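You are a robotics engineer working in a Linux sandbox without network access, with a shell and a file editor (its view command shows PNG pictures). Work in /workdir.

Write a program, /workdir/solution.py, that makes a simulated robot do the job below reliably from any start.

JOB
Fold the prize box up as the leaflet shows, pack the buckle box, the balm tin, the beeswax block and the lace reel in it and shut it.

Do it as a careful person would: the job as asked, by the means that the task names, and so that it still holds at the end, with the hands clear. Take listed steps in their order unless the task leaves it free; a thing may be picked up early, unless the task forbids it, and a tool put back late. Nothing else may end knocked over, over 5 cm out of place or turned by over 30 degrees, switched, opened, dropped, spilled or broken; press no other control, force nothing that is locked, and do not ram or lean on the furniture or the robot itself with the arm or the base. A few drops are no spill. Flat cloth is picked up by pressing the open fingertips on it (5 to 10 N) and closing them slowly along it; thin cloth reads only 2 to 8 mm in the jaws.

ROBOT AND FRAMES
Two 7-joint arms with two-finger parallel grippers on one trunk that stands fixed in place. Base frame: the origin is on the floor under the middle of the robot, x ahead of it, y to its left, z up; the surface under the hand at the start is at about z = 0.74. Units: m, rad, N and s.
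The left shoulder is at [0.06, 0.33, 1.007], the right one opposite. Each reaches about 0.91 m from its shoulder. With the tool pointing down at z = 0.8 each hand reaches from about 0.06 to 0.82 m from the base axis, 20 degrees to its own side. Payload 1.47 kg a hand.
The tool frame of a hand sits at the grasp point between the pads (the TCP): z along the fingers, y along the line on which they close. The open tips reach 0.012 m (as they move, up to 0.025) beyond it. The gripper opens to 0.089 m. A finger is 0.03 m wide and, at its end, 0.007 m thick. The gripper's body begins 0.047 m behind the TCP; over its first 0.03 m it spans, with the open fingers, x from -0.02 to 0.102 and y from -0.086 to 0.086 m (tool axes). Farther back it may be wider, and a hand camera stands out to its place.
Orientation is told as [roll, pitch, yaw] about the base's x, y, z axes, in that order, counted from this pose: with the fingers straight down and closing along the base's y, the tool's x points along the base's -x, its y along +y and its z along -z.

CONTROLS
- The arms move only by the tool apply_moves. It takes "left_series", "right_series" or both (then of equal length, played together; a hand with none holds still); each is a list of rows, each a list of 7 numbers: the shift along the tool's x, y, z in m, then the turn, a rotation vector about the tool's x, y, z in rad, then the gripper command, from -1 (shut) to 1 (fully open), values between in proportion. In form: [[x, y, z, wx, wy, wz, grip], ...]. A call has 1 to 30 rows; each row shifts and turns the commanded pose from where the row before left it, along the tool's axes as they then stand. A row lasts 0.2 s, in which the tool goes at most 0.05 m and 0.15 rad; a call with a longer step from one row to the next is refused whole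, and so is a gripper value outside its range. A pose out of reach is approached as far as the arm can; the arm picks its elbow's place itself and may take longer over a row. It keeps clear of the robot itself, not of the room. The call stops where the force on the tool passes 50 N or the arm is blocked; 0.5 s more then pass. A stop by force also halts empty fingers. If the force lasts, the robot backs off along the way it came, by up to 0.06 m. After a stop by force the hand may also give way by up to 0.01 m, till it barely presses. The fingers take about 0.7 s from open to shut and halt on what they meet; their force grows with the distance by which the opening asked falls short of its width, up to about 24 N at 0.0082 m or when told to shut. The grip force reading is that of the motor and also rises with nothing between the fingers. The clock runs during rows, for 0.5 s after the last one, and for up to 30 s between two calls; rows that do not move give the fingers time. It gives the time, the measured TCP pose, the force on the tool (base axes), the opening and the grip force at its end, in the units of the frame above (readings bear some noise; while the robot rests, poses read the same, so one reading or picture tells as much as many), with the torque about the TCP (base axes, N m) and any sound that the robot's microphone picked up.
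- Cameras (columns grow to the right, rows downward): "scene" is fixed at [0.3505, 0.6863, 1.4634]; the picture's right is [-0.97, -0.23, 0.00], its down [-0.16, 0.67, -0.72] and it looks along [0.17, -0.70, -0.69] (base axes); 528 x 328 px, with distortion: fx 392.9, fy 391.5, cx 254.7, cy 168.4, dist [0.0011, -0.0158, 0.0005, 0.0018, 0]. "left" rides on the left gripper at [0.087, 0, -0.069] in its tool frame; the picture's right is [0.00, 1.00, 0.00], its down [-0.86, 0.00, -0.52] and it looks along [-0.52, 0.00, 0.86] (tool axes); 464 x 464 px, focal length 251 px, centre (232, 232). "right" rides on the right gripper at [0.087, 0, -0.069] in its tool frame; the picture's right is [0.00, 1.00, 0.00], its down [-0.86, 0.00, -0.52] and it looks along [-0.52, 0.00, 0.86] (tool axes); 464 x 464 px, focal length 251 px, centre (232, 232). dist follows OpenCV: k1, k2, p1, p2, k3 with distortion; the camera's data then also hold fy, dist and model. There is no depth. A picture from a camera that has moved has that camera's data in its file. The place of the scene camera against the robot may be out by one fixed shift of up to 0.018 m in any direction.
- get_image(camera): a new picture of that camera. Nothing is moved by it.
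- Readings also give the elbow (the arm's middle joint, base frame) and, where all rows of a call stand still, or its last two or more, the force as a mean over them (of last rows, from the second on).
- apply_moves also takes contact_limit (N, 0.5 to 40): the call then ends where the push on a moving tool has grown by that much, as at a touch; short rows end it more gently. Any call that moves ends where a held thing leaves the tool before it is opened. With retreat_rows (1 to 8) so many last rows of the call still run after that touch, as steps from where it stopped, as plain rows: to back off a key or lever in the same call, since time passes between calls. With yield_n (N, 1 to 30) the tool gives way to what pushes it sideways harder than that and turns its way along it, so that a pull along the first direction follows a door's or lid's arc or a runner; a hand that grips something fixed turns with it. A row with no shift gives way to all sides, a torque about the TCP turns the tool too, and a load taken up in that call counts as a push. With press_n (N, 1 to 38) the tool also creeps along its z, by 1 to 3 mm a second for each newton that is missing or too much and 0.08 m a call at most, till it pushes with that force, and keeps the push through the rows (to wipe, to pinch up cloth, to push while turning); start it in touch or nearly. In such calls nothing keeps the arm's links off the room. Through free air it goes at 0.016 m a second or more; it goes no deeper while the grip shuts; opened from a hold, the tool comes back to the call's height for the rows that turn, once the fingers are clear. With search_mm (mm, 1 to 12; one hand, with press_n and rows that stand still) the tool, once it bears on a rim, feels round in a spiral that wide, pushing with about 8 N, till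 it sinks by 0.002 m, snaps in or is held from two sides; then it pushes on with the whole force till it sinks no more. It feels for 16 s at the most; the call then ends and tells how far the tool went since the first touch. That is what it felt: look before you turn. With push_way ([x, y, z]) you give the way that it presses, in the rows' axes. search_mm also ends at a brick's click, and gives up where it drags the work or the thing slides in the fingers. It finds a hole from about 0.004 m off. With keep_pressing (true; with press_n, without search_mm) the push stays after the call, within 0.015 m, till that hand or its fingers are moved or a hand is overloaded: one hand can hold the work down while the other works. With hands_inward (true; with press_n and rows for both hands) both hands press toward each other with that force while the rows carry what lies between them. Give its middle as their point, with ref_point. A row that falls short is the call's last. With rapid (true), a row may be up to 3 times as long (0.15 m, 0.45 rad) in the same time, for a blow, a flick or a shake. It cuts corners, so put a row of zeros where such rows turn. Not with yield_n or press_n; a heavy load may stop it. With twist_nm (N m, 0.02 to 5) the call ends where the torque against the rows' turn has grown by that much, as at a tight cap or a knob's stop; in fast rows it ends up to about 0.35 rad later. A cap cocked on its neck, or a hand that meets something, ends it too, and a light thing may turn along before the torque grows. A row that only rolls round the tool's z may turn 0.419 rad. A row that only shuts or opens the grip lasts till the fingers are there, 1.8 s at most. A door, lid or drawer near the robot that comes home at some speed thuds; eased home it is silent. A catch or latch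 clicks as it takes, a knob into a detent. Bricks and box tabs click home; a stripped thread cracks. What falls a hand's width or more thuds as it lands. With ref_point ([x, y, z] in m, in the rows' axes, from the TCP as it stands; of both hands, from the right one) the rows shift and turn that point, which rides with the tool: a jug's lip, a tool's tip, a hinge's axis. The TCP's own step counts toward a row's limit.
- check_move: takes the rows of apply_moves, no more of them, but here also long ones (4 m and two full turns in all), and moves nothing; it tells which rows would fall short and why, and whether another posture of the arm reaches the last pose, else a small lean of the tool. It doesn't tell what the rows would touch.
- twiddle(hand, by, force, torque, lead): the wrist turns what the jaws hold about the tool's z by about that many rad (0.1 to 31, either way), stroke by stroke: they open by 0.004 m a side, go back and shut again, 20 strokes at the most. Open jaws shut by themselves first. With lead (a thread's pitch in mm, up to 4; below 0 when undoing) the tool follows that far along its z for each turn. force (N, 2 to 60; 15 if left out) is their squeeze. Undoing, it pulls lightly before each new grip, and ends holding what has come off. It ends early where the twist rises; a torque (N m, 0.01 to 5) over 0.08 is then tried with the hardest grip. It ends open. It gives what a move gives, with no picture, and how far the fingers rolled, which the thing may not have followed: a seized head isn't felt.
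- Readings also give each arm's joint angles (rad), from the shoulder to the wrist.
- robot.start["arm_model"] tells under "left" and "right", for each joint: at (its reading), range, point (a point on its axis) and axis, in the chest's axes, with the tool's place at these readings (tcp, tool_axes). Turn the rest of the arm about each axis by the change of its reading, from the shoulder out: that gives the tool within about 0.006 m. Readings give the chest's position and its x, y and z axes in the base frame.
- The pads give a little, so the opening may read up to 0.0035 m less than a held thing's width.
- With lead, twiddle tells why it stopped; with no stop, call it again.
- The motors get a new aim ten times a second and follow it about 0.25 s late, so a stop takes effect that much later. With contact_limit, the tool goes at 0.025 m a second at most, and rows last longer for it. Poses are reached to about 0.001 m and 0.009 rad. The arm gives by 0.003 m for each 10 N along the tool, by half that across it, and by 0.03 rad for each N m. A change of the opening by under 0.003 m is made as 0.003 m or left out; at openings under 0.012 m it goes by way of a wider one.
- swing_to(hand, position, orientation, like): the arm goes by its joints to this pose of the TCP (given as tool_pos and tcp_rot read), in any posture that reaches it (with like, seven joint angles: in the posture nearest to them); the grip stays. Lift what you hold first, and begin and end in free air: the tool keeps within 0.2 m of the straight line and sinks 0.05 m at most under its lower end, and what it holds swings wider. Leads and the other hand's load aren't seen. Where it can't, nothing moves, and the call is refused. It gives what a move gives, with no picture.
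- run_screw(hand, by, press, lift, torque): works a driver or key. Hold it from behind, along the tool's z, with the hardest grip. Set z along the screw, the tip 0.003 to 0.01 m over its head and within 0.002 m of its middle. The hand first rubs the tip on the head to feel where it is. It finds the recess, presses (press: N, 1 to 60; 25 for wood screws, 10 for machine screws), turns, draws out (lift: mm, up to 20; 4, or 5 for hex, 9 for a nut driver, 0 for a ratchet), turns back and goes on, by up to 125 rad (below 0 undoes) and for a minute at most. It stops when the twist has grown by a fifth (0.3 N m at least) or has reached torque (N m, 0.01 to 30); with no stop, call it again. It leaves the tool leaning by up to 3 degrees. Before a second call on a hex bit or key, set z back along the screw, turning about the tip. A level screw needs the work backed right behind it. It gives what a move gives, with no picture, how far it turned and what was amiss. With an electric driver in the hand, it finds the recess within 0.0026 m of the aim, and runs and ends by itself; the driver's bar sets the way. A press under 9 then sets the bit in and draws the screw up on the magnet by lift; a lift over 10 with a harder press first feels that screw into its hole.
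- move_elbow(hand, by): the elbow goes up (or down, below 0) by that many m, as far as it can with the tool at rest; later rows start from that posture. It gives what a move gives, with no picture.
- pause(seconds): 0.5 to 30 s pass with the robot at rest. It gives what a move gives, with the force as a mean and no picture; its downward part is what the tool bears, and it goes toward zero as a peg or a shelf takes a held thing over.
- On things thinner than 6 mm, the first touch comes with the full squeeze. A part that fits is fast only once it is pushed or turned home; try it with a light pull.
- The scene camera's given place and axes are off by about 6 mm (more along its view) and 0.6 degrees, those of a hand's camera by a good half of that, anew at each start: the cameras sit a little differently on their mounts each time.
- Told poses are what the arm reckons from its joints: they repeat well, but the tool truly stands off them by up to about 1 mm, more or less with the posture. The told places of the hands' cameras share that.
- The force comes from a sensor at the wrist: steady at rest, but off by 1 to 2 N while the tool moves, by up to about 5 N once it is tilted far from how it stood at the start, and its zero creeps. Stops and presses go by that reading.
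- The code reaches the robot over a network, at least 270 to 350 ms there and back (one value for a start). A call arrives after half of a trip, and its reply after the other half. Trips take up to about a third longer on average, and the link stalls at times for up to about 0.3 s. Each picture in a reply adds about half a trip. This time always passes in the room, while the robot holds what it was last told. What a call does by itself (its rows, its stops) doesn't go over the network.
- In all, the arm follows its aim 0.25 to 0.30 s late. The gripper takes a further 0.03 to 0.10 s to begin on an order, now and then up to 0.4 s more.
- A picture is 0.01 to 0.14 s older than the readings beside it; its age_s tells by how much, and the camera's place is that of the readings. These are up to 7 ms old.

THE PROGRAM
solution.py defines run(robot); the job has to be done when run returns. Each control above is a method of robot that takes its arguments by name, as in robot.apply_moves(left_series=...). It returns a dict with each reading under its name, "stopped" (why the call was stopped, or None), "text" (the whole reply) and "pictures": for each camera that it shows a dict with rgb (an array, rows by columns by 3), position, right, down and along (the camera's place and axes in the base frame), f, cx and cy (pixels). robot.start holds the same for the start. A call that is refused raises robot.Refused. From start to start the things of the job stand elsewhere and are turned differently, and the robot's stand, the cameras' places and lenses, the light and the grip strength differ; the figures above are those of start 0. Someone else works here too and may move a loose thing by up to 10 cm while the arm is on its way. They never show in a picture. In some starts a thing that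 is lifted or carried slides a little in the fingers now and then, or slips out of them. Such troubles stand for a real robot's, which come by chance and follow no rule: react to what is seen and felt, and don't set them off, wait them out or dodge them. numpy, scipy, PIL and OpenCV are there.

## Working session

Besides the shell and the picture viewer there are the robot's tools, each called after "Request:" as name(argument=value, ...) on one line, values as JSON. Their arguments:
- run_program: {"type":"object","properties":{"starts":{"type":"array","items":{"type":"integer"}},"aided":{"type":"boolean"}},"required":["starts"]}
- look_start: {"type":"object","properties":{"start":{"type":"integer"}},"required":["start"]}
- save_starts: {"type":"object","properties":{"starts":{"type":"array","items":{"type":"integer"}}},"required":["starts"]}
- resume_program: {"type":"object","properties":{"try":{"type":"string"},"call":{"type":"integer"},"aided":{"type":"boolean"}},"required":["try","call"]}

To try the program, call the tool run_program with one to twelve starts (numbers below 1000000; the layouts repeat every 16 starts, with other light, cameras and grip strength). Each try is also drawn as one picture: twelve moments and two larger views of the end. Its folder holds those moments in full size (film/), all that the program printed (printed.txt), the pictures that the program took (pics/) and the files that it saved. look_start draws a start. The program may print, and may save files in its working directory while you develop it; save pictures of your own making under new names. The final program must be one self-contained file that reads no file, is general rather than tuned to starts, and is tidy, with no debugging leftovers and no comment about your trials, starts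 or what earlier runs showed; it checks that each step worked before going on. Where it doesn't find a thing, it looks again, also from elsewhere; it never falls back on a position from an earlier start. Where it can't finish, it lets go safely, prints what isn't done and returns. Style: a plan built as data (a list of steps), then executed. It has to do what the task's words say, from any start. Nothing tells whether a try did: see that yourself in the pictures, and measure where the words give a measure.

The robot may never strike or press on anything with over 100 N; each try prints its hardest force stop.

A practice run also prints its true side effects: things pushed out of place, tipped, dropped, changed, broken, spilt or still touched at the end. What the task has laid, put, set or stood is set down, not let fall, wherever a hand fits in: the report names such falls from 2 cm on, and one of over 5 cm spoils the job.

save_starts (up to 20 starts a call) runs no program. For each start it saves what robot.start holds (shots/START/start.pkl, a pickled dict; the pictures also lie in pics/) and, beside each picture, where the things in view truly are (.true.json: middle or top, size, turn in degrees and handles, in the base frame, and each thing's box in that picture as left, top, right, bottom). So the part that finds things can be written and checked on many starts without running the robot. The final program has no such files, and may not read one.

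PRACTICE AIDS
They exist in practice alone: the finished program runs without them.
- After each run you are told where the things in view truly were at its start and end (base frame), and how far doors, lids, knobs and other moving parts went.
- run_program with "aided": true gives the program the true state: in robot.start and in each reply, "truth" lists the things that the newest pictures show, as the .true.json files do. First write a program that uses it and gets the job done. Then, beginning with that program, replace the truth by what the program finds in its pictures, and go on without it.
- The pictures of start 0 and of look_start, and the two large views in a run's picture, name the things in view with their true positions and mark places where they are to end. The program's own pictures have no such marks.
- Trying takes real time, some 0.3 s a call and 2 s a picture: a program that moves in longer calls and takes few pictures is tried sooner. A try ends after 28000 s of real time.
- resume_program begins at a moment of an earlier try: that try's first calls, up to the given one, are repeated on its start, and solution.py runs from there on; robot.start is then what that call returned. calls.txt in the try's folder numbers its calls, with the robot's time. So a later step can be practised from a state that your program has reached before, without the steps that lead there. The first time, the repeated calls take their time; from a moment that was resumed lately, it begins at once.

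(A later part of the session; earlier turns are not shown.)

```bash
cd /workdir && wc -l src/*.py && cat src/motion.py && cat src/job.py
```

```text
    96 src/dev.py
    10 src/exp.py
    96 src/fold0.py
   277 src/fold1.py
    91 src/job.py
   254 src/motion.py
    78 src/route.py
   522 src/see.py
   470 src/skills.py
  1894 total
import re
from collections import namedtuple
from contextlib import suppress
from functools import partial
from itertools import cycle, product

import cv2
import numpy as np
from scipy.ndimage import binary_fill_holes, distance_transform_edt
from scipy.spatial.transform import Rotation

# Lengths are in mm and angles in degrees, except where the robot is spoken to.
HANDS = ("left", "right")
SIGN = {"left": -1, "right": 1}
OTHER = {"left": "right", "right": "left"}
OUT = {"left": 180, "right": 0}
TABLE = 740.0
TIP = 24.5                      # shut finger tips beyond the TCP
SIDE = 15.0                     # half the width of a finger
NOSE = np.array([(x, y, z) for x in (-SIDE, SIDE) for y, z in ((6.5, 0), (-6.5, 0), (13, -7), (-13, -7))])
SHOULDER = {"left": np.array([60.0, 330.0]), "right": np.array([60.0, -330.0])}
WRIST = 250.0                   # up the tool from the tips
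NEAREST, REACH = 218.0, 695.0   # of the wrist from the shoulder, on the level
DOWN = np.diag([-1.0, 1.0, -1.0])
UP = np.array([0.0, 0.0, 1.0])


def vec(*a):
    return np.array(a, float)


def sin(a):
    return np.sin(np.radians(a))


def cos(a):
    return np.cos(np.radians(a))


def way(heading):
    return vec(cos(heading), sin(heading), 0)


def turn(rotvec):
    return Rotation.from_rotvec(np.radians(rotvec)).as_matrix()


def grip_for(width):
    return width / 44.35 - 1


def tips_beyond(width):
    """How far open finger tips reach beyond shut ones."""
    return np.interp(grip_for(width), [-1, -0.5, 0, 0.5, 1], [24.5, 25, 23.3, 19.3, 12.1]) - TIP


def wrap(a, middle=0.0):
    return (a - middle + 180.0) % 360.0 - 180.0 + middle


def outward(hand, place):
    """The heading from the hand's shoulder to the place, within the range of its wrist."""
    x, y = place[:2] - SHOULDER[hand]
    return np.degrees(np.arctan2(y, x)) + (360 if hand == "left" else 0)


class Pose:
    """A hand: where its shut tips are, the heading of its camera side, its lean and its grip."""

    def __init__(self, tip, heading, lean=(0, 0, 0), grip=-1.0):
        self.tip, self.heading, self.lean, self.grip = vec(*tip), heading, vec(*lean), grip

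    @property
    def axes(self):
        return turn(np.cross(UP, self.lean)) @ turn(UP * (self.heading - 180)) @ DOWN

    @property
    def tcp(self):
        return self.tip - TIP * self.axes[:, 2]

    def turned(self, axes):
        """This pose with these tool axes; its heading stays within half a turn."""
        back = -axes[:, 2]
        lean = vec(back[0], back[1], 0) * np.degrees(np.arccos(min(back[2], 1))) / max(np.hypot(*back[:2]), 1e-9)
        side = turn(-np.cross(UP, lean)) @ axes[:, 0]
        return self.but(heading=wrap(np.degrees(np.arctan2(side[1], side[0])), self.heading), lean=lean)

    def but(self, **changes):
        return Pose(**{**vars(self), **changes})

    def moved(self, by):
        return self.but(tip=self.tip + by)

    def at_height(self, z):
        return self.but(tip=vec(self.tip[0], self.tip[1], TABLE + z))

    def toward(self, other, s):
        return Pose(self.tip + s * (other.tip - self.tip), self.heading + s * (other.heading - self.heading),
                    self.lean + s * (other.lean - self.lean), other.grip)


class Frame:
    """The box's own frame: x to its right side, y to its lid, z up from the table."""

    def __init__(self, x, y, yaw):
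        self.place, self.origin, self.yaw, self.axes = vec(x, y, yaw), vec(x, y, TABLE), yaw, turn(UP * yaw)

    def point(self, p):
        return self.origin + np.asarray(p, float) @ self.axes.T

    def local(self, p):
        return (np.asarray(p, float) - self.origin) @ self.axes

    def pose(self, p, heading, lean=(0, 0, 0), grip=-1.0, by=(0, 0, 0)):
        """The pose that puts the hand's point `by` (tool axes, from the tips) at p."""
        pose = Pose(self.point(p), heading + self.yaw, self.axes @ vec(*lean), grip)
        return pose.moved(-pose.axes @ vec(*by))

    def touch(self, p, normal, heading, lean=(0, 0, 0)):
        """Shut fingers that touch, at p, a face with this outward normal."""
        depth = -NOSE @ self.pose(p, heading, lean).axes.T @ (self.axes @ normal)
        share = np.exp((depth - depth.max()) / 0.7)
        return self.pose(p, heading, lean, by=share @ NOSE / share.sum())

    def pad(self, p, heading, out, width, lean):
        """Open fingers that lean toward `out`, with the tip of the pad on that side at p."""
        side = np.sign(way(heading - 90) @ way(out))
        return self.pose(p, heading, way(out) * lean, grip_for(width), by=(0, side * width / 2, tips_beyond(width)))


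class Trouble(Exception):
    pass


class Arms:
    """Plays waypoints as rows and keeps track of the commanded poses, which the robot does not tell."""

    READING = np.diag([0.6, 0.6, 0.6, 0.3, 0.3, 0.3]) ** 2

    def __init__(self, robot):
        self.robot, self.reply, self.pose, self.doubt = robot, robot.start, {}, {}
        self.zero, self.clicks = dict.fromkeys(HANDS, 0.0), 0
        for hand in HANDS:
            roll = np.degrees(self.reply[hand + "_joint angles"][6])
            grip = -1.0 if self.width(hand) < 4 else min(1.0, grip_for(self.width(hand)))
            self.pose[hand] = Pose((0, 0, 0), 330 + roll if hand == "left" else 40 - roll, grip=grip)
            self.restart(hand)

    def ask(self, control, **arguments):
        self.reply = getattr(self.robot, control)(**arguments)
        self.clicks += self.reply["text"].count("click")

    def measured(self, hand):
        axes = Rotation.from_euler("xyz", self.reply[hand + "_tcp_rot"]).as_matrix() @ DOWN
        return self.pose[hand].turned(axes).but(tip=1000 * vec(*self.reply[hand + "_tool_pos"]) + TIP * axes[:, 2])

    def restart(self, hand):
        self.pose[hand], self.doubt[hand] = self.measured(hand), self.READING.copy()

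    def track(self, hand, went):
        """Kalman step: in free air the reading shows where the commanded pose lies."""
        carry = np.eye(6)
        carry[:3, 3:] = np.radians(np.cross(went, np.eye(3)))
        self.doubt[hand] = doubt = carry @ self.doubt[hand] @ carry.T + 0.01 * self.READING
        pose, seen = self.pose[hand], self.measured(hand)
        miss = vec(*seen.tip - pose.tip, *Rotation.from_matrix(seen.axes @ pose.axes.T).as_rotvec(degrees=True))
        if np.linalg.norm(self.force(hand)) < 1.2:
            gain = doubt @ np.linalg.inv(doubt + self.READING)
            fix = gain @ miss
            self.pose[hand] = pose.moved(fix[:3]).turned(turn(fix[3:]) @ pose.axes)
            self.doubt[hand] = doubt - gain @ doubt

    def force(self, hand):
        return vec(*self.reply[hand + "_ft_force"]) - self.zero[hand]

    def tare(self, hand):
        self.zero[hand] = self.zero[hand] + self.force(hand)

    def width(self, hand):
        return 1000 * self.reply[hand + "_width"]

    def sample(self, paths):
        """Poses row by row for {hand: [(pose, mm per row), ...]}; a hand that is done waits."""
        series = {}
        for hand, path in paths.items():
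            now, poses = self.pose[hand], []
            for goal, step in path:
                swing = abs(goal.heading - now.heading) + np.linalg.norm(goal.lean - now.lean)
                shift = max(np.linalg.norm(goal.tcp - now.tcp), np.linalg.norm(goal.tip - now.tip))
                n = max(1, int(np.ceil(max(shift / step, swing / 8.4) - 1e-6)))
                poses += [now.toward(goal, (i + 1) / n) for i in range(n)]
                now = goal
            series[hand] = poses
        n = max(map(len, series.values()))
        return {hand: poses + poses[-1:] * (n - len(poses)) for hand, poses in series.items()}

    def rows(self, hand, poses):
        rows = []
        for a, b in zip([self.pose[hand]] + poses, poses):
            shift = a.axes.T @ (b.tcp - a.tcp) / 1000
            rows.append([float(v) for v in (*shift, *Rotation.from_matrix(a.axes.T @ b.axes).as_rotvec(), b.grip)])
        return rows

    def move(self, paths, laden=False, **options):
        """Plays the paths; gives False where a contact_limit ended them."""
        series = self.sample(paths)
        while any(series.values()):
            part, before = {hand: poses[:30] for hand, poses in series.items()}, dict(self.pose)
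            self.ask("apply_moves", **{h + "_series": self.rows(h, p) for h, p in part.items()}, **options)
            self.pose.update({hand: poses[-1] for hand, poses in part.items()})
            self.note(part)
            stopped = self.reply["stopped"]
            short = [hand for hand in part if hand + " hand out of reach" in self.reply["text"]]
            for hand in HANDS if stopped or short else ():
                self.restart(hand)
            if stopped and "left the tool" in stopped and not laden:
                row = int(re.search(r"row (\d+)", stopped)[1])      # open fingers only grazed the card: go on
                series = self.sample({h: at(12, *series[h][row:] or series[h][-1:]) if h in series else at(5, before[h])
                                      for h in HANDS})
            elif stopped and "as much as was asked" in stopped:
                return False
            elif stopped or short:
                raise Trouble(stopped or "the " + short[0] + " hand did not reach its place")
            else:
                for hand in part:
                    self.track(hand, self.pose[hand].tip - before[hand].tip)
                series = {hand: poses[30:] for hand, poses in series.items()}
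        return True

    def pause(self, seconds):
        self.ask("pause", seconds=seconds)

    def unwind(self, hand, pose):
        """Swings to the pose with the elbow over the arm, if that has wandered to the side."""
        if abs(self.reply[hand + "_joint angles"][2]) > 0.6:
            out = outward(hand, pose.tip)
            like = np.radians([SIGN[hand] * wrap(out), 0, 0, 120, 0, 50, SIGN[hand] * (out - pose.heading)])
            self.ask("swing_to", hand=hand, position=(pose.tcp / 1000).tolist(), like=like.tolist(),
                     orientation=Rotation.from_matrix(pose.axes @ DOWN).as_euler("xyz").tolist())
            self.pose[hand] = pose.but(grip=self.pose[hand].grip)
            self.restart(hand)
            self.note({hand: 0})

    def travel(self, hand, goal, z):
        """The path to above the goal that keeps at least z over the table."""
        return at(48, *[pose.at_height(max(z, pose.tip[2] - TABLE)) for pose in (self.pose[hand], goal)])

    def note(self, part):
        pass


def at(step, *poses):
    return [(pose, step) for pose in poses]



EARS = 55       # an ear turned this far is pushed the rest of the way by its wall
Step = namedtuple("Step", "name station act done states")


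def fold_step(name, station, act, wanted, tried=range(0, 126, 5)):
    """A step that is done when the panels rest within the wanted angles."""
    return Step(name, station, act, lambda eyes: all(low <= eyes.box.angles[panel] <= high
                                                     for panel, (low, high) in wanted.items()),
                [[{panel: angle} for angle in tried] for panel in wanted])


def pack_step(thing):
    return Step("pack the " + thing.name, LID_RIGHT, lambda hands: hands.pack(thing), lambda eyes: eyes.packed(thing), [])


PLAN = [
    *[fold_step(f"fold up the {h} side", FRONT_NEAR, lambda hands, h=h: hands.raise_side(h), {h + " side": (84, 110)})
      for h in HANDS],
    *[fold_step(f"turn in the {h} ears", FRONT_NEAR, lambda hands, h=h: hands.turn_ears(h),
                {h + " front ear": (EARS, 110), h + " back ear": (EARS, 110)}, range(-30, 91, 6)) for h in HANDS],
    Step("roll the front over and lock its tabs", AT_EDGE, Hands.lock_front,
         lambda eyes: eyes.box.angles["inner wall"] == 90 and eyes.arms.clicks > 0,
         [[LOCKED] + [{"front wall": wall, "wall top": top, "inner wall": inner} for wall in range(0, 73, 8)
                      for top, inner in ((0, 0), (25, 0), (55, 5), (30, 60))]]),
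    fold_step("raise the back wall", LID_RIGHT, Hands.raise_back, {"back wall": (18, 90)}, range(0, 70, 3)),
    fold_step("lay the lid back", LID_RIGHT, Hands.lay_back, {"back wall": (-5, 13)}, range(0, 50, 3)),
    *[fold_step(f"fold up the {h} wing", LID_FAR, lambda hands, h=h: hands.raise_wing(h), {h + " wing": (88, 115)})
      for h in ("right", "left")],
    fold_step("fold up the flap", LID_RIGHT, Hands.raise_flap, {"flap": (58, 100)}),
    fold_step("raise the lid", LID_RIGHT, Hands.raise_back, {"back wall": (18, 90)}, range(0, 70, 3)),
    *map(pack_step, THINGS),
    Step("shut the lid", LID_RIGHT, Hands.shut,
         lambda eyes: eyes.box.angles["back wall"] + eyes.box.angles["lid"] > 150 and eyes.lid_angle() > 173,
         [[{"back wall": wall, "lid": lid} for wall in range(0, 91, 10) for lid in range(0, 91, 10)]]),
]


class Job:
    def __init__(self, robot):
        self.arms = Arms(robot)
        self.eyes = Eyes(self.arms)
        self.hands = Hands(self.arms, self.eyes)
        self.calibrated = False

    def bring(self, station):
        """Slides the box to where the step can be done."""
        eyes = self.eyes
        for _ in range(8):
            goal = station.goal(eyes.ground, eyes.box.frame)
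            if goal is None:
                return
            self.hands.slide(route(eyes.ground, eyes.box, goal))
            eyes.look()
        raise Trouble("the box does not come to its place")

    def do(self, step):
        """Tries the step till the pictures show it done."""
        eyes, begun, troubled = self.eyes, False, False
        for _ in range(6):
            try:
                if not self.calibrated:
                    eyes.survey()
                elif troubled:
                    eyes.look(step.states if begun else ())
                    if begun and step.done(eyes):
                        return True
                self.bring(step.station)
                if not self.calibrated:
                    eyes.calibrate()
                    self.calibrated = True
                begun, troubled = True, False
                step.act(self.hands)
                eyes.look(step.states)
                if step.done(eyes):
                    return True
                print(step.name + ": not done yet")
            except (Trouble, self.arms.robot.Refused) as trouble:
                print(f"{step.name}: {trouble}")
                self.hands.withdraw()
                troubled = True
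        return False


def run(robot):
    job = Job(robot)
    for i, step in enumerate(PLAN):
        if not job.do(step):
            print("Not done:", "; ".join(left.name for left in PLAN[i:]))
            return
```

```bash
cd /workdir && cat src/see.py
```

```text
def strip(x0, x1, y0, y1):
    return [(x0, y0), (x1, y0), (x1, y1), (x0, y1)]


def panels():
    """The flat blank: for each panel its parent, a point of its hinge, the way it points and its outline."""
    found = {
        "base": (None, (0, 0), 0, strip(-91.5, 91.5, -76.5, 76.5)),
        "front wall": ("base", (0, -76.5), 270, strip(-91.5, 91.5, -76.5, -125.5)),
        "wall top": ("front wall", (0, -125.5), 270, strip(-90, 90, -125.5, -132.2)),
        "inner wall": ("wall top", (0, -132.2), 270, [(88.5, -132.2), (86, -179), (-86, -179), (-88.5, -132.2)]),
        "back wall": ("base", (0, 76.5), 90, strip(-91.5, 91.5, 76.5, 126)),
        "lid": ("back wall", (0, 126), 90, strip(-87, 87, 126, 269)),
        "flap": ("lid", (0, 269), 90, [(81, 269), (70, 309), (-70, 309), (-81, 269)])}
    for hand, s in SIGN.items():
        for name, parent, hinge, out, outline in (
                (" side", "base", (91.5, 0), OUT[hand], strip(91.5, 140.5, -73.2, 73.2)),
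                (" front ear", hand + " side", (0, -73.2), 270,
                 [(93, -73.2), (139.5, -73.2), (138.5, -113), (128, -132), (94, -132)]),
                (" back ear", hand + " side", (0, 73.2), 90,
                 [(93, 73.2), (139.5, 73.2), (138.5, 111), (128, 128.5), (94, 128.5)]),
                (" wing", "lid", (87, 0), OUT[hand],
                 [(87, 129), (103, 140), (117, 156), (126, 175), (126, 245.5), (87, 262.5)]),
                (" tab", "inner wall", (0, -179), 270, strip(33, 69, -179, -181.8))):
            found[hand + name] = (parent, (s * hinge[0], hinge[1]), out, [(s * x, y) for x, y in outline])
    return found


PANELS = panels()
# The rolled front shows best by the inner rim of its top; so its model leans in as far as that rim.
LOCKED = {"front wall": 100, "wall top": 80, "inner wall": 90, "left side": 90, "right side": 90,
          "left front ear": 125, "right front ear": 125}


def rim_marks(pitch=5.0):
    """Marks along the rims of all panels: the panel's number, the place and the step to the next mark."""
    marks = []
    for number, (_, _, _, outline) in enumerate(PANELS.values()):
        for a, b in zip(outline, outline[1:] + outline[:1]):
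            a, b = vec(*a, 1.5), vec(*b, 1.5)
            n = max(1, round(np.linalg.norm(b - a) / pitch))
            marks += [(number, a + (b - a) * (i + 0.5) / n, (b - a) / n) for i in range(n)]
    return map(np.array, zip(*marks))


OWNER, MARKS, STEPS = rim_marks()
CUT = np.array([name.endswith(("side", "ear", "wing", "flap")) for name in PANELS])[OWNER]


def sample(image, pixels):
    pixels = pixels.astype(np.float32)
    found = cv2.remap(image, pixels.reshape(len(pixels), -1, 2), None, cv2.INTER_LINEAR)
    return found.reshape(pixels.shape[:-1] + image.shape[2:])


def grown(mask, px):
    """The mask grown by so many pixels, or shrunk if that is below zero."""
    disc = cv2.getStructuringElement(cv2.MORPH_ELLIPSE, (2 * abs(px) + 1,) * 2)
    return (cv2.dilate if px > 0 else cv2.erode)(mask.astype(np.uint8), disc) > 0


class Camera:
    def __init__(self, position, axes, focal=250.0, centre=(232, 232)):
        self.position, self.axes, self.focal, self.centre = position, axes, focal, vec(*centre)

    def pixels(self, points):
        d = (points - self.position) @ self.axes
        return self.focal * d[..., :2] / np.maximum(d[..., 2:], 20.0) + self.centre

    def places(self, pixels, z):
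        """Where the rays of these pixels meet the plane z above the table."""
        flat = (pixels - self.centre) / self.focal
        rays = np.concatenate([flat, np.ones_like(flat[..., :1])], -1) @ self.axes.T
        return self.position + rays * (TABLE + z - self.position[2]) / np.minimum(rays[..., 2:], -0.05)

    def reseated(self, mount):
        return Camera(self.position + self.axes @ mount[:3], self.axes @ turn(mount[3:]), self.focal, self.centre)


class View:
    """A hand's picture. Its shade is high on wood and lower on card, whatever the wood's grain."""

    def __init__(self, hand, picture, mount):
        self.hand, axes = hand, np.array([picture["right"], picture["down"], picture["along"]], float).T
        self.told = Camera(1000 * vec(*picture["position"]), axes, picture["f"], (picture["cx"], picture["cy"]))
        self.camera = self.told.reseated(mount)
        self.rgb = cv2.GaussianBlur(picture["rgb"].astype(np.float32), (0, 0), 0.7)
        red, green, blue = self.rgb.transpose(2, 0, 1)
        wood = np.maximum(red + 0.5 * green - 0.85 * blue, 0)
        wood /= np.percentile(wood[:280], 88) + 1
        self.shade = np.log(wood + 0.15)
        self.groove = cv2.dilate(cv2.morphologyEx(self.shade, cv2.MORPH_BLACKHAT, np.ones((5, 5))), np.ones((3, 3)))
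        bright = self.rgb.max(2)
        clear = ~grown(grown(bright < 0.33 * np.percentile(bright, 90), -3), 8)
        clear[:4] = clear[385:] = clear[:, :4] = clear[:, -4:] = False
        self.clear = clear.astype(np.float32)
        brown = (red - blue > 0.16 * red) & (green > blue) & (red > 0.97 * green)
        self.brown, self.tan = brown.astype(np.float32), (brown & (wood > 0.42)).astype(np.float32)

    def steps(self, pixels, normals, reach):
        """How the shade rises along each normal, at offsets of up to `reach` pixels."""
        offsets = np.arange(-reach - 1.5, reach + 1.6, 0.5)
        pixels = pixels[:, None] + offsets[:, None] * normals[:, None]
        line, brown = sample(self.shade, pixels), sample(self.brown, pixels)
        return offsets[3:-3], (line[:, 6:] - line[:, :-6]) * (brown[:, :-6] > 0.5)


class Box:
    """The box as it is believed to stand: its frame and the angles of its hinges."""

    def __init__(self, frame, angles=()):
        self.frame, self.angles = frame, {**dict.fromkeys(PANELS, 0.0), **dict(angles)}
        placed = {None: (frame.axes, frame.origin)}
        for name, (parent, hinge, out, _) in PANELS.items():
            (axes, origin), hinge = placed[parent], vec(*hinge, 1.5)
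            bent = axes @ turn(way(out - 90) * self.angles[name]) if self.angles[name] else axes
            placed[name] = (bent, origin + (axes - bent) @ hinge)
        self.axes, self.origins = map(np.array, zip(*[placed[name] for name in PANELS]))

    def folded(self, angles):
        return Box(self.frame, {**self.angles, **angles})

    @property
    def top(self):
        return max(self.marks()[:, 2].max() - TABLE, 52.0)

    def marks(self, which=slice(None), offset=0.0):
        owner = OWNER[which]
        return np.einsum("nij,nj->ni", self.axes[owner], MARKS[which] + offset) + self.origins[owner]

    def rims(self, camera):
        """The marks' pixels, the rims' normals there and the pixels from mark to mark."""
        pixels = camera.pixels(self.marks())
        along = camera.pixels(self.marks(offset=STEPS)) - pixels
        length = np.linalg.norm(along, axis=1) + 1e-6
        return pixels, along[:, ::-1] * (1, -1) / length[:, None], length

    def silhouette(self, camera):
        """The marks on the box's outline in a picture: numbers, offsets to the face, pixels, normals, lengths."""
        cover = np.zeros((464, 464), np.uint8)
        for (_, _, _, outline), axes, origin in zip(PANELS.values(), self.axes, self.origins):
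            corners = camera.pixels(np.array([(x, y, z) for x, y in outline for z in (0, 3)]) @ axes.T + origin)
            cv2.fillConvexPoly(cover, cv2.convexHull((16 * corners).astype(np.int32)), 1, shift=4)
        pixels, normals, length = self.rims(camera)
        thick = ((camera.pixels(self.marks(offset=1.5 * UP)) - pixels) * normals).sum(1)
        number = np.tile(np.arange(len(pixels)), 2)
        normals, thick = np.vstack([normals, -normals]), np.hstack([thick, -thick])
        pixels = pixels[number] + abs(thick)[:, None] * normals
        keep = sample(cover, pixels[:, None] + vec(2, 3.5, 5)[:, None] * normals[:, None]).max(1) == 0
        keep &= (abs(pixels - 232).max(1) < 226) & (length[number] > 0.8)
        return number[keep], np.sign(thick[keep])[:, None] * 1.5 * UP, pixels[keep], normals[keep], length[number[keep]]

    def visible(self, view, camera=None):
        """The part of the silhouette that stands against the wood with nothing dark near it."""
        parts = self.silhouette(camera or view.camera)
        pixels, normals = parts[2:4]
        keep = sample(view.clear, pixels) * sample(view.tan, pixels + 6 * normals) > 0.9 if len(pixels) else []
        return [part[keep] for part in parts]

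    def support(self, views, slack=1.5):
        """The pixels of outline that the pictures bear out, and those that they should."""
        found = expected = 0.0
        for view in views:
            _, _, pixels, normals, length = self.visible(view)
            if len(pixels):
                found += length @ np.clip((view.steps(pixels, normals, slack)[1].max(1) - 0.04) / 0.06, 0, 1)
                expected += length.sum()
        return found, expected

    def flutes(self, view):
        """By how many pixels the standing panels' dark cut edges are seen, rather than missed."""
        marks, (pixels, _, length) = self.marks(), self.rims(view.camera)
        rays = marks - view.camera.position
        edge_on = abs((rays * self.axes[OWNER, :, 2]).sum(1)) < 0.7 * np.linalg.norm(rays, axis=1)
        counts = length * edge_on * CUT * (marks[:, 2] > TABLE + 24) * sample(view.clear, pixels)
        return counts @ np.clip((sample(view.groove, pixels) - 0.09) / 0.05, -1, 1)


def fit(box, views, hinges=(), mounts=None, reaches=(10, 7, 4, 3, 2, 2)):
    """Lays the box's outline on the edges in the pictures. Given `mounts`, it corrects these camera seats too."""
    seats, n = list(mounts or ()), 3 + len(hinges)
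    start = np.hstack([box.frame.origin[:2], box.frame.yaw, [box.angles[h] for h in hinges], *map((mounts or {}).get, seats)])
    spread = np.hstack([40, 40, 15, [12] * len(hinges), ([3.5] * 3 + [0.35] * 3) * len(seats)])
    usual = start * (np.arange(len(start)) < n)

    def state(p):
        tried = dict(zip(seats, p[n:].reshape(-1, 6)))
        cameras = [view.told.reseated(tried[view.hand]) if view.hand in tried else view.camera for view in views]
        return Box(Frame(*p[:3]), {**box.angles, **dict(zip(hinges, p[3:]))}), cameras

    p = start.copy()
    for reach in reaches:
        (now, cameras), matches = state(p), []
        for i, (view, camera) in enumerate(zip(views, cameras)):
            number, face, pixels, normals, _ = now.visible(view, camera)
            if len(number):
                offsets, rise = view.steps(pixels, normals, reach)
                best = (np.sqrt(np.maximum(rise, 0)) * np.exp(-0.2 * (offsets / reach) ** 2)).argmax(1)
                trust = np.clip((rise[np.arange(len(best)), best] - 0.04) / 0.08, 0, 1)
                matches.append((i, number, face, pixels + offsets[best, None] * normals, normals, trust))
        if not matches:
            break

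        def misses(q):
            there, seen = state(q)
            return np.hstack([((seen[i].pixels(there.marks(number, face)) - edge) * normals).sum(1)
                              for i, number, face, edge, normals, _ in matches])

        miss, step = misses(p), np.zeros(len(p))
        slopes = np.array([(misses(p + d) - miss) / 0.05 for d in 0.05 * np.eye(len(p))]).T
        for scale in (0.6 * reach, 0.3 * reach, 0.25 * reach):
            weights = np.hstack([m[-1] for m in matches]) / (1 + ((miss + slopes @ step) / scale) ** 2) / 4
            step = -np.linalg.solve((slopes.T * weights) @ slopes + np.diag(spread ** -2),
                                    (slopes.T * weights) @ miss + (p - usual) / spread ** 2)
        p += step
    box, cameras = state(p)
    if mounts:
        mounts.update(zip(seats, p[n:].reshape(-1, 6)))
        for view, camera in zip(views, cameras):
            view.camera = camera
    return box


CELL = 4.0
GRID = np.stack(np.meshgrid(np.arange(100, 1000, CELL), np.arange(-760, 640, CELL), [TABLE], indexing="ij"), -1)[:, :, 0]


def from_above(view, z):
    """The pixels of the grid's cells, and how well the picture shows each."""
    pixels = view.camera.pixels(GRID + z * UP)
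    rays = GRID + z * UP - view.camera.position
    steep = (rays[..., 2] / np.linalg.norm(rays, axis=-1)) ** 4
    return pixels, (steep * (rays @ view.camera.axes[:, 2] > 30) * (sample(view.clear, pixels) > 0.99)).astype(np.float32)


def search(box, views):
    """Finds the box anywhere on the table by matching its outline, at every turn, to the edges in the pictures."""
    z = 0.4 * np.percentile(box.marks()[:, 2] - TABLE, 80)
    field, weight = np.zeros((3, *GRID.shape[:2]), np.float32), 1e-3
    for view in views:
        pixels, shown = from_above(view, z)
        brown = sample(view.brown, pixels)
        rise = np.array(np.gradient(cv2.GaussianBlur(sample(view.shade, pixels), (0, 0), 0.8)))
        field[:2] += shown * grown(brown > 0.5, -2) * rise / np.maximum(np.hypot(*rise), 0.05)
        field[2] += shown * (1 - brown)
        weight = weight + shown
    field = [cv2.GaussianBlur(part / weight, (0, 0), 1.2) for part in field]
    above, model = Camera(vec(0, 60, TABLE + 330), np.diag([1.0, -1.0, -1.0])), Box(Frame(0, 0, 0), box.angles)
    _, _, pixels, normals, length = model.silhouette(above)
    rim, normals = above.places(pixels, z)[:, :2] - (0, 60), normals * (1, -1) * length[:, None]
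    inside = 0.9 * (model.marks()[:, :2] - (0, 60))
    found = []
    for yaw in range(-300, 60, 4):
        axes, score = turn(UP * yaw)[:2, :2], 0
        for part, places, worth in zip(field, (rim, rim, inside), (*axes @ normals.T, -1.0)):
            kernel = np.zeros((161, 161), np.float32)
            np.add.at(kernel, tuple(np.rint(places @ axes.T / CELL).astype(int).clip(-80, 80).T + 80), worth)
            score = score + cv2.filter2D(part, -1, kernel, borderType=cv2.BORDER_CONSTANT)
        found.append((score.max(), *GRID[np.unravel_index(score.argmax(), score.shape)][:2] - axes @ (0, 60), yaw))
    peaks = [now for i, now in enumerate(found) if now >= max(found[i - 1], found[(i + 1) % len(found)])]
    fits = [fit(Box(Frame(*pose), box.angles), views) for _, *pose in sorted(peaks)[-4:]]
    return max(fits, key=lambda fitted: merit(fitted, views, 3))


def merit(box, views, slack=1.5):
    found, expected = box.support(views, slack)
    return found - 0.5 * expected + 0.5 * sum(map(box.flutes, views))


def locate(box, views, states, loose):
    """Fits the box's place, picks the likeliest of the states and refines it along with the loose hinges."""
    box = fit(box, views, reaches=(10, 7, 4))
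    for choices in states:
        box = max([box] + [box.folded(angles) for angles in choices], key=lambda tried: merit(tried, views, 2))
    return fit(box, views, loose, reaches=(5, 4, 3, 2, 2))


def borne_out(box, views):
    found, expected = box.support(views, 2)
    return found > max(0.55 * expected, 180)


class Ground:
    """The table as the survey shows it: where its near edge runs and how much room there is at each place."""

    def __init__(self, views):
        free = seen = 0
        for view in views:
            pixels, shown = from_above(view, 0)
            red, green, blue = sample(view.rgb, pixels).transpose(2, 0, 1)
            wood = (sample(view.tan, pixels) > 0.5) & (red - blue > 0.21 * red) | (green > 238)
            free, seen = free + shown * wood, seen + shown
        free, middle = free > 0.5 * seen, abs(GRID[0, :, 1] + 100) < 400
        share = free[:, middle].sum(1) / np.maximum((seen > 0)[:, middle].sum(1), 50)
        self.edge = GRID[np.argmax(share > 0.6), 0, 0]
        blocked = grown(grown(~free & (GRID[..., 0] > self.edge + 25), -2), 2)
        blocked = binary_fill_holes(grown(grown(blocked, 8), -8))
        _, labels, stats, _ = cv2.connectedComponentsWithStats(blocked.astype(np.uint8))
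        blocked &= stats[labels, cv2.CC_STAT_AREA] > 100        # smaller spots are knots in the wood
        self.map = CELL * (distance_transform_edt(~blocked) - distance_transform_edt(blocked))

    def room(self, places):
        cells = np.clip(np.rint((places - GRID[0, 0, :2]) / CELL).astype(int), 0, np.array(self.map.shape) - 1)
        return self.map[cells[..., 0], cells[..., 1]]


Sighting = namedtuple("Sighting", "miss place yaw")


class Thing:
    """A thing to pack: its length and width, its spot in the box, and a score that is about 1 on its colour."""

    HEIGHT = 20.0
    RAYS = np.array([way(a)[:2] for a in range(0, 360, 15)])

    def __init__(self, name, size, spot, colour):
        self.name, self.size, self.spot, self.colour = name, vec(*size), vec(*spot), colour
        self.round = size[0] == size[1]
        self.extents = np.array([self.extent(yaw) for yaw in range(180)])

    def extent(self, yaw, rays=RAYS):
        """How far it reaches from its middle along each ray."""
        if self.round:
            return np.full(len(rays), self.size[0] / 2)
        return abs(rays @ turn(UP * yaw)[:2, :2]) @ self.size / 2

    def distance(self, offsets, yaw):
        """How far these offsets from the middle of its foot lie beside it, or else over its middle."""
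        return np.maximum((offsets[..., :2] @ self.RAYS.T - self.extent(yaw)).max(-1), offsets[..., 2] - self.HEIGHT / 2)

    def body(self, yaw):
        """Points all over it, from its middle."""
        points = self.RAYS if self.round else np.array(list(product(np.linspace(-1, 1, 5), repeat=2)))
        return (points * self.size / 2) @ turn(UP * yaw)[:, :2].T

    def match(self, pixels, camera, level):
        """The place and yaw at which its outline best meets that of these pixels."""
        z = level(camera.places(pixels.mean(0), 25))
        rim = camera.places(pixels, z + self.HEIGHT)[:, :2]
        seen, foot = (rim @ self.RAYS.T).max(0), self.RAYS @ camera.position[:2]
        shrink = 1 - self.HEIGHT / (camera.position[2] - TABLE - z)
        middles = np.tile(rim.mean(0), (len(self.extents), 1))
        for _ in range(4):
            top = middles @ self.RAYS.T + self.extents
            miss = seen - np.maximum(top, foot + shrink * (top - foot))
            middles += 2 * miss @ self.RAYS / len(self.RAYS)
        miss = np.hypot(miss.std(1), (miss.mean(1) + 2) / 2)       # round corners make things look a little small
        return Sighting(miss.min(), vec(*middles[miss.argmin()], TABLE + z), float(miss.argmin()))

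    def find(self, view, level):
        """The patch of its colour that best has its shape, or None. `level` tells how high things lie at a place."""
        score, found = self.colour(*view.rgb.transpose(2, 0, 1) + 4), []
        for least in (0.45, 0.65, 0.85):
            mask = grown(grown(score > least, 1), -1).astype(np.uint8)
            for patch in cv2.findContours(mask, cv2.RETR_LIST, cv2.CHAIN_APPROX_SIMPLE)[0]:
                hull = cv2.convexHull(patch)
                if cv2.contourArea(hull) < 150 or cv2.contourArea(patch, oriented=True) > 0:
                    continue
                seen = self.match(hull[:, 0].astype(float), view.camera, level)
                if seen.miss < 4:
                    inside = cv2.fillConvexPoly(np.zeros_like(mask), hull, 1) > 0
                    colour = np.percentile(score[inside], 70)
                    contrast = colour - np.median(score[grown(inside, 6) & ~grown(inside, 2)])
                    found.append(seen._replace(miss=seen.miss + 8 * max(0, 0.85 - colour) + 8 * max(0, 0.55 - contrast)))
        return best_of(seen for seen in found if seen.miss < 4)


def best_of(sightings):
    return min(filter(None, sightings), key=lambda seen: seen.miss, default=None)


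THINGS = [Thing("buckle box", (66, 46), (-35, -26), lambda r, g, b: np.minimum(b - r, 2 * (b - g)) / b / 0.48),
          Thing("balm tin", (52, 52), (-42, 32), lambda r, g, b: np.minimum(r - 2 * g + b, r - b) / r / 0.4),
          Thing("beeswax block", (60, 36), (38, 30), lambda r, g, b: (np.minimum(r, g) - b) / g / 0.53),
          Thing("lace reel", (48, 48), (44, -25), lambda r, g, b: (g - np.maximum(r, 0.97 * b)) / g / 0.22)]


def overhead(place, heading, height=330, lean=13):
    """The pose that has the hand's camera that high over the place."""
    return Frame(*place[:2], 0).pose(UP * height, heading, -lean * way(heading), by=(87, 0, -69 - TIP))


class Eyes:
    """Takes the pictures and keeps what they have shown of the table, the box and the things."""

    def __init__(self, arms):
        self.arms, self.mounts = arms, {hand: np.zeros(6) for hand in HANDS}
        self.box, self.ground, self.things, self.loose = Box(Frame(0, 0, 0)), None, {}, []
        self.shifts = cycle((0, 90, -70))

    def view(self, hand):
        return View(hand, self.arms.robot.get_image(camera=hand)["pictures"][hand], self.mounts[hand])

    def go(self, **goals):
        z = self.box.top + 25
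        self.arms.move({hand: self.arms.travel(hand, goal, z) + at(40, goal) for hand, goal in goals.items()})
        for hand, goal in goals.items():
            self.arms.unwind(hand, goal)
            self.arms.tare(hand)

    def aside(self, hand):
        """A pose beside the box, out of the other hand's way."""
        x, y, _ = self.box.frame.origin
        return Pose((np.clip(x, 330, 480), np.clip(y - 310 * SIGN[hand], -520, 420), TABLE + 200),
                    np.clip(self.arms.pose[hand].heading, *{"left": (330, 450), "right": (-90, 90)}[hand]))

    def over_box(self, hand, heading, spot=(0, 60), lean=13):
        frame = self.box.frame
        place = np.clip(frame.point((*spot, 0))[:2], (300, -400), (620, 100))
        self.go(**{hand: overhead(place, heading + np.clip(frame.yaw, -190, -70), lean=lean),
                   OTHER[hand]: self.aside(OTHER[hand])})
        return self.view(hand)

    def survey(self):
        """Looks the whole table over, each time from other places."""
        views, shift = [], next(self.shifts)
        for x, lean in ((330, 0), (580, -12)):
            self.go(**{hand: Pose((x, y + shift, TABLE + 320), 180, (lean, 0, 0)) for hand, y in zip(HANDS, (210, -260))})
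            views += [self.view(hand) for hand in HANDS]
        self.ground = self.ground or Ground(views)
        self.box = search(self.box, views)
        for thing in THINGS:
            self.things[thing] = self.spot(thing, views)
        found, expected = self.box.support(views, 4)
        if found < max(0.45 * expected, 180):
            raise Trouble("the box is not to be seen")

    def calibrate(self):
        """Finds how the cameras sit on the hands, from views of the flat box from opposite sides."""
        views = [self.over_box(*how) for how in (("left", 360), ("right", 0), ("right", 180))]
        mounts = dict(self.mounts)
        box = fit(self.box, views, mounts=mounts, reaches=(12, 10, 7, 4, 3, 2, 2))
        if not borne_out(box, views):
            raise Trouble("the pictures of the box disagree")
        self.box, self.mounts = box, mounts

    def look(self, states=()):
        """Measures the box, and what lies in it, from above; looks farther afield where it isn't found."""
        for attempt in range(4):
            views, before = [self.over_box("right", 180)], self.box
            if states:
                views.append(self.over_box("right", 180, (-110, 110), 0))
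            box = locate(before, views, states, self.loose)
            if not borne_out(box, views):
                box = max(box, locate(search(box, views), views, states, self.loose), key=lambda b: merit(b, views))
            self.looked(box, views)
            if borne_out(box, views):
                self.box = box
                if np.linalg.norm(box.frame.origin - before.frame.origin) < 40:
                    seen = {thing: self.spot(thing, views[:1]) for thing in THINGS}
                    self.things.update({thing: now for thing, now in seen.items() if now and self.in_tray(now.place)})
                    return
            elif attempt < 3:
                self.survey()
        raise Trouble("the box is not to be made out")

    def lid_angle(self):
        """How far the nearly shut lid has come over, by a slanting look from behind."""
        self.go(right=self.box.frame.pose((0, 220, 240), 360, (-10, 32, 0), by=(87, 0, -69 - TIP)))
        box = self.box.folded({"back wall": 88, "lid": 90})
        box = locate(box, [self.view("right")], [[{"lid": lid} for lid in range(60, 90, 2)]], ())
        self.looked(box, [])
        return 88 + box.angles["lid"]

    def looked(self, box, views):
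        pass

    def in_tray(self, place):
        return np.all(abs(self.box.frame.local(place)[:2]) < (90, 75))

    def level(self, place, lift=0):
        """How high a thing lies there: on the box's floor, on the board or on the table."""
        return max(0, lift + (3 if self.in_tray(place) else 12 if self.ground.room(place[:2]) < 0 else 0))

    def spot(self, thing, views, lift=0):
        """The best sighting of the thing in these pictures, if it lies that high over the ground."""
        return best_of(thing.find(view, partial(self.level, lift=lift)) for view in views)

    def seek(self, thing):
        """Looks straight down on the thing with the left hand's camera, and gives that picture."""
        for _ in range(4):
            if not self.things[thing]:
                self.survey()
            before, self.things[thing] = self.things[thing], None
            if before:
                self.go(left=overhead(before.place, outward("left", before.place), 260), right=self.aside("right"))
                view = self.view("left")
                self.things[thing] = seen = self.spot(thing, [view])
                if seen and np.linalg.norm(seen.place - before.place) < 40:
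                    return view
        raise Trouble("the " + thing.name + " is not to be seen")

    def pinpoint(self, thing, views):
        """The sighting from above, at the height at which a slanting picture agrees with it; or None."""
        agreed = []
        for lift in (0, -12, 8, 16, 24, 32, 40):
            above, aslant = (self.spot(thing, [view], lift) for view in views)
            if above and aslant:
                agreed.append(above._replace(miss=np.linalg.norm(above.place - aslant.place) + 3 * bool(lift)))
        return best_of(seen for seen in agreed if seen.miss < 8)

    def from_walls(self, places):
        """How far these places are from the tray's walls and its open lid."""
        local = self.box.frame.local(places)[..., :2]
        return np.maximum(((89, 69) - abs(local - (0, 2))).min(-1), (abs(local - (0, 82)) - (94, 161)).max(-1))

    def from_others(self, places, thing):
        """How far these places are from the other things."""
        gaps = [other.distance(places - seen.place, seen.yaw) for other, seen in self.things.items()
                if seen and other is not thing]
        return np.min([np.full(places.shape[:-1], 99.0), *gaps], 0)

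    def packed(self, thing):
        """Whether the thing lies in its own quarter of the tray, and not on another one."""
        seen, frame = self.things[thing], self.box.frame
        if not seen:
            return False
        body = seen.place + thing.body(seen.yaw)
        return (np.all(abs(frame.local(body)[:, :2] - thing.spot) < thing.size / 2 + 13)
                and self.from_others(body, thing).min() > -5)
```

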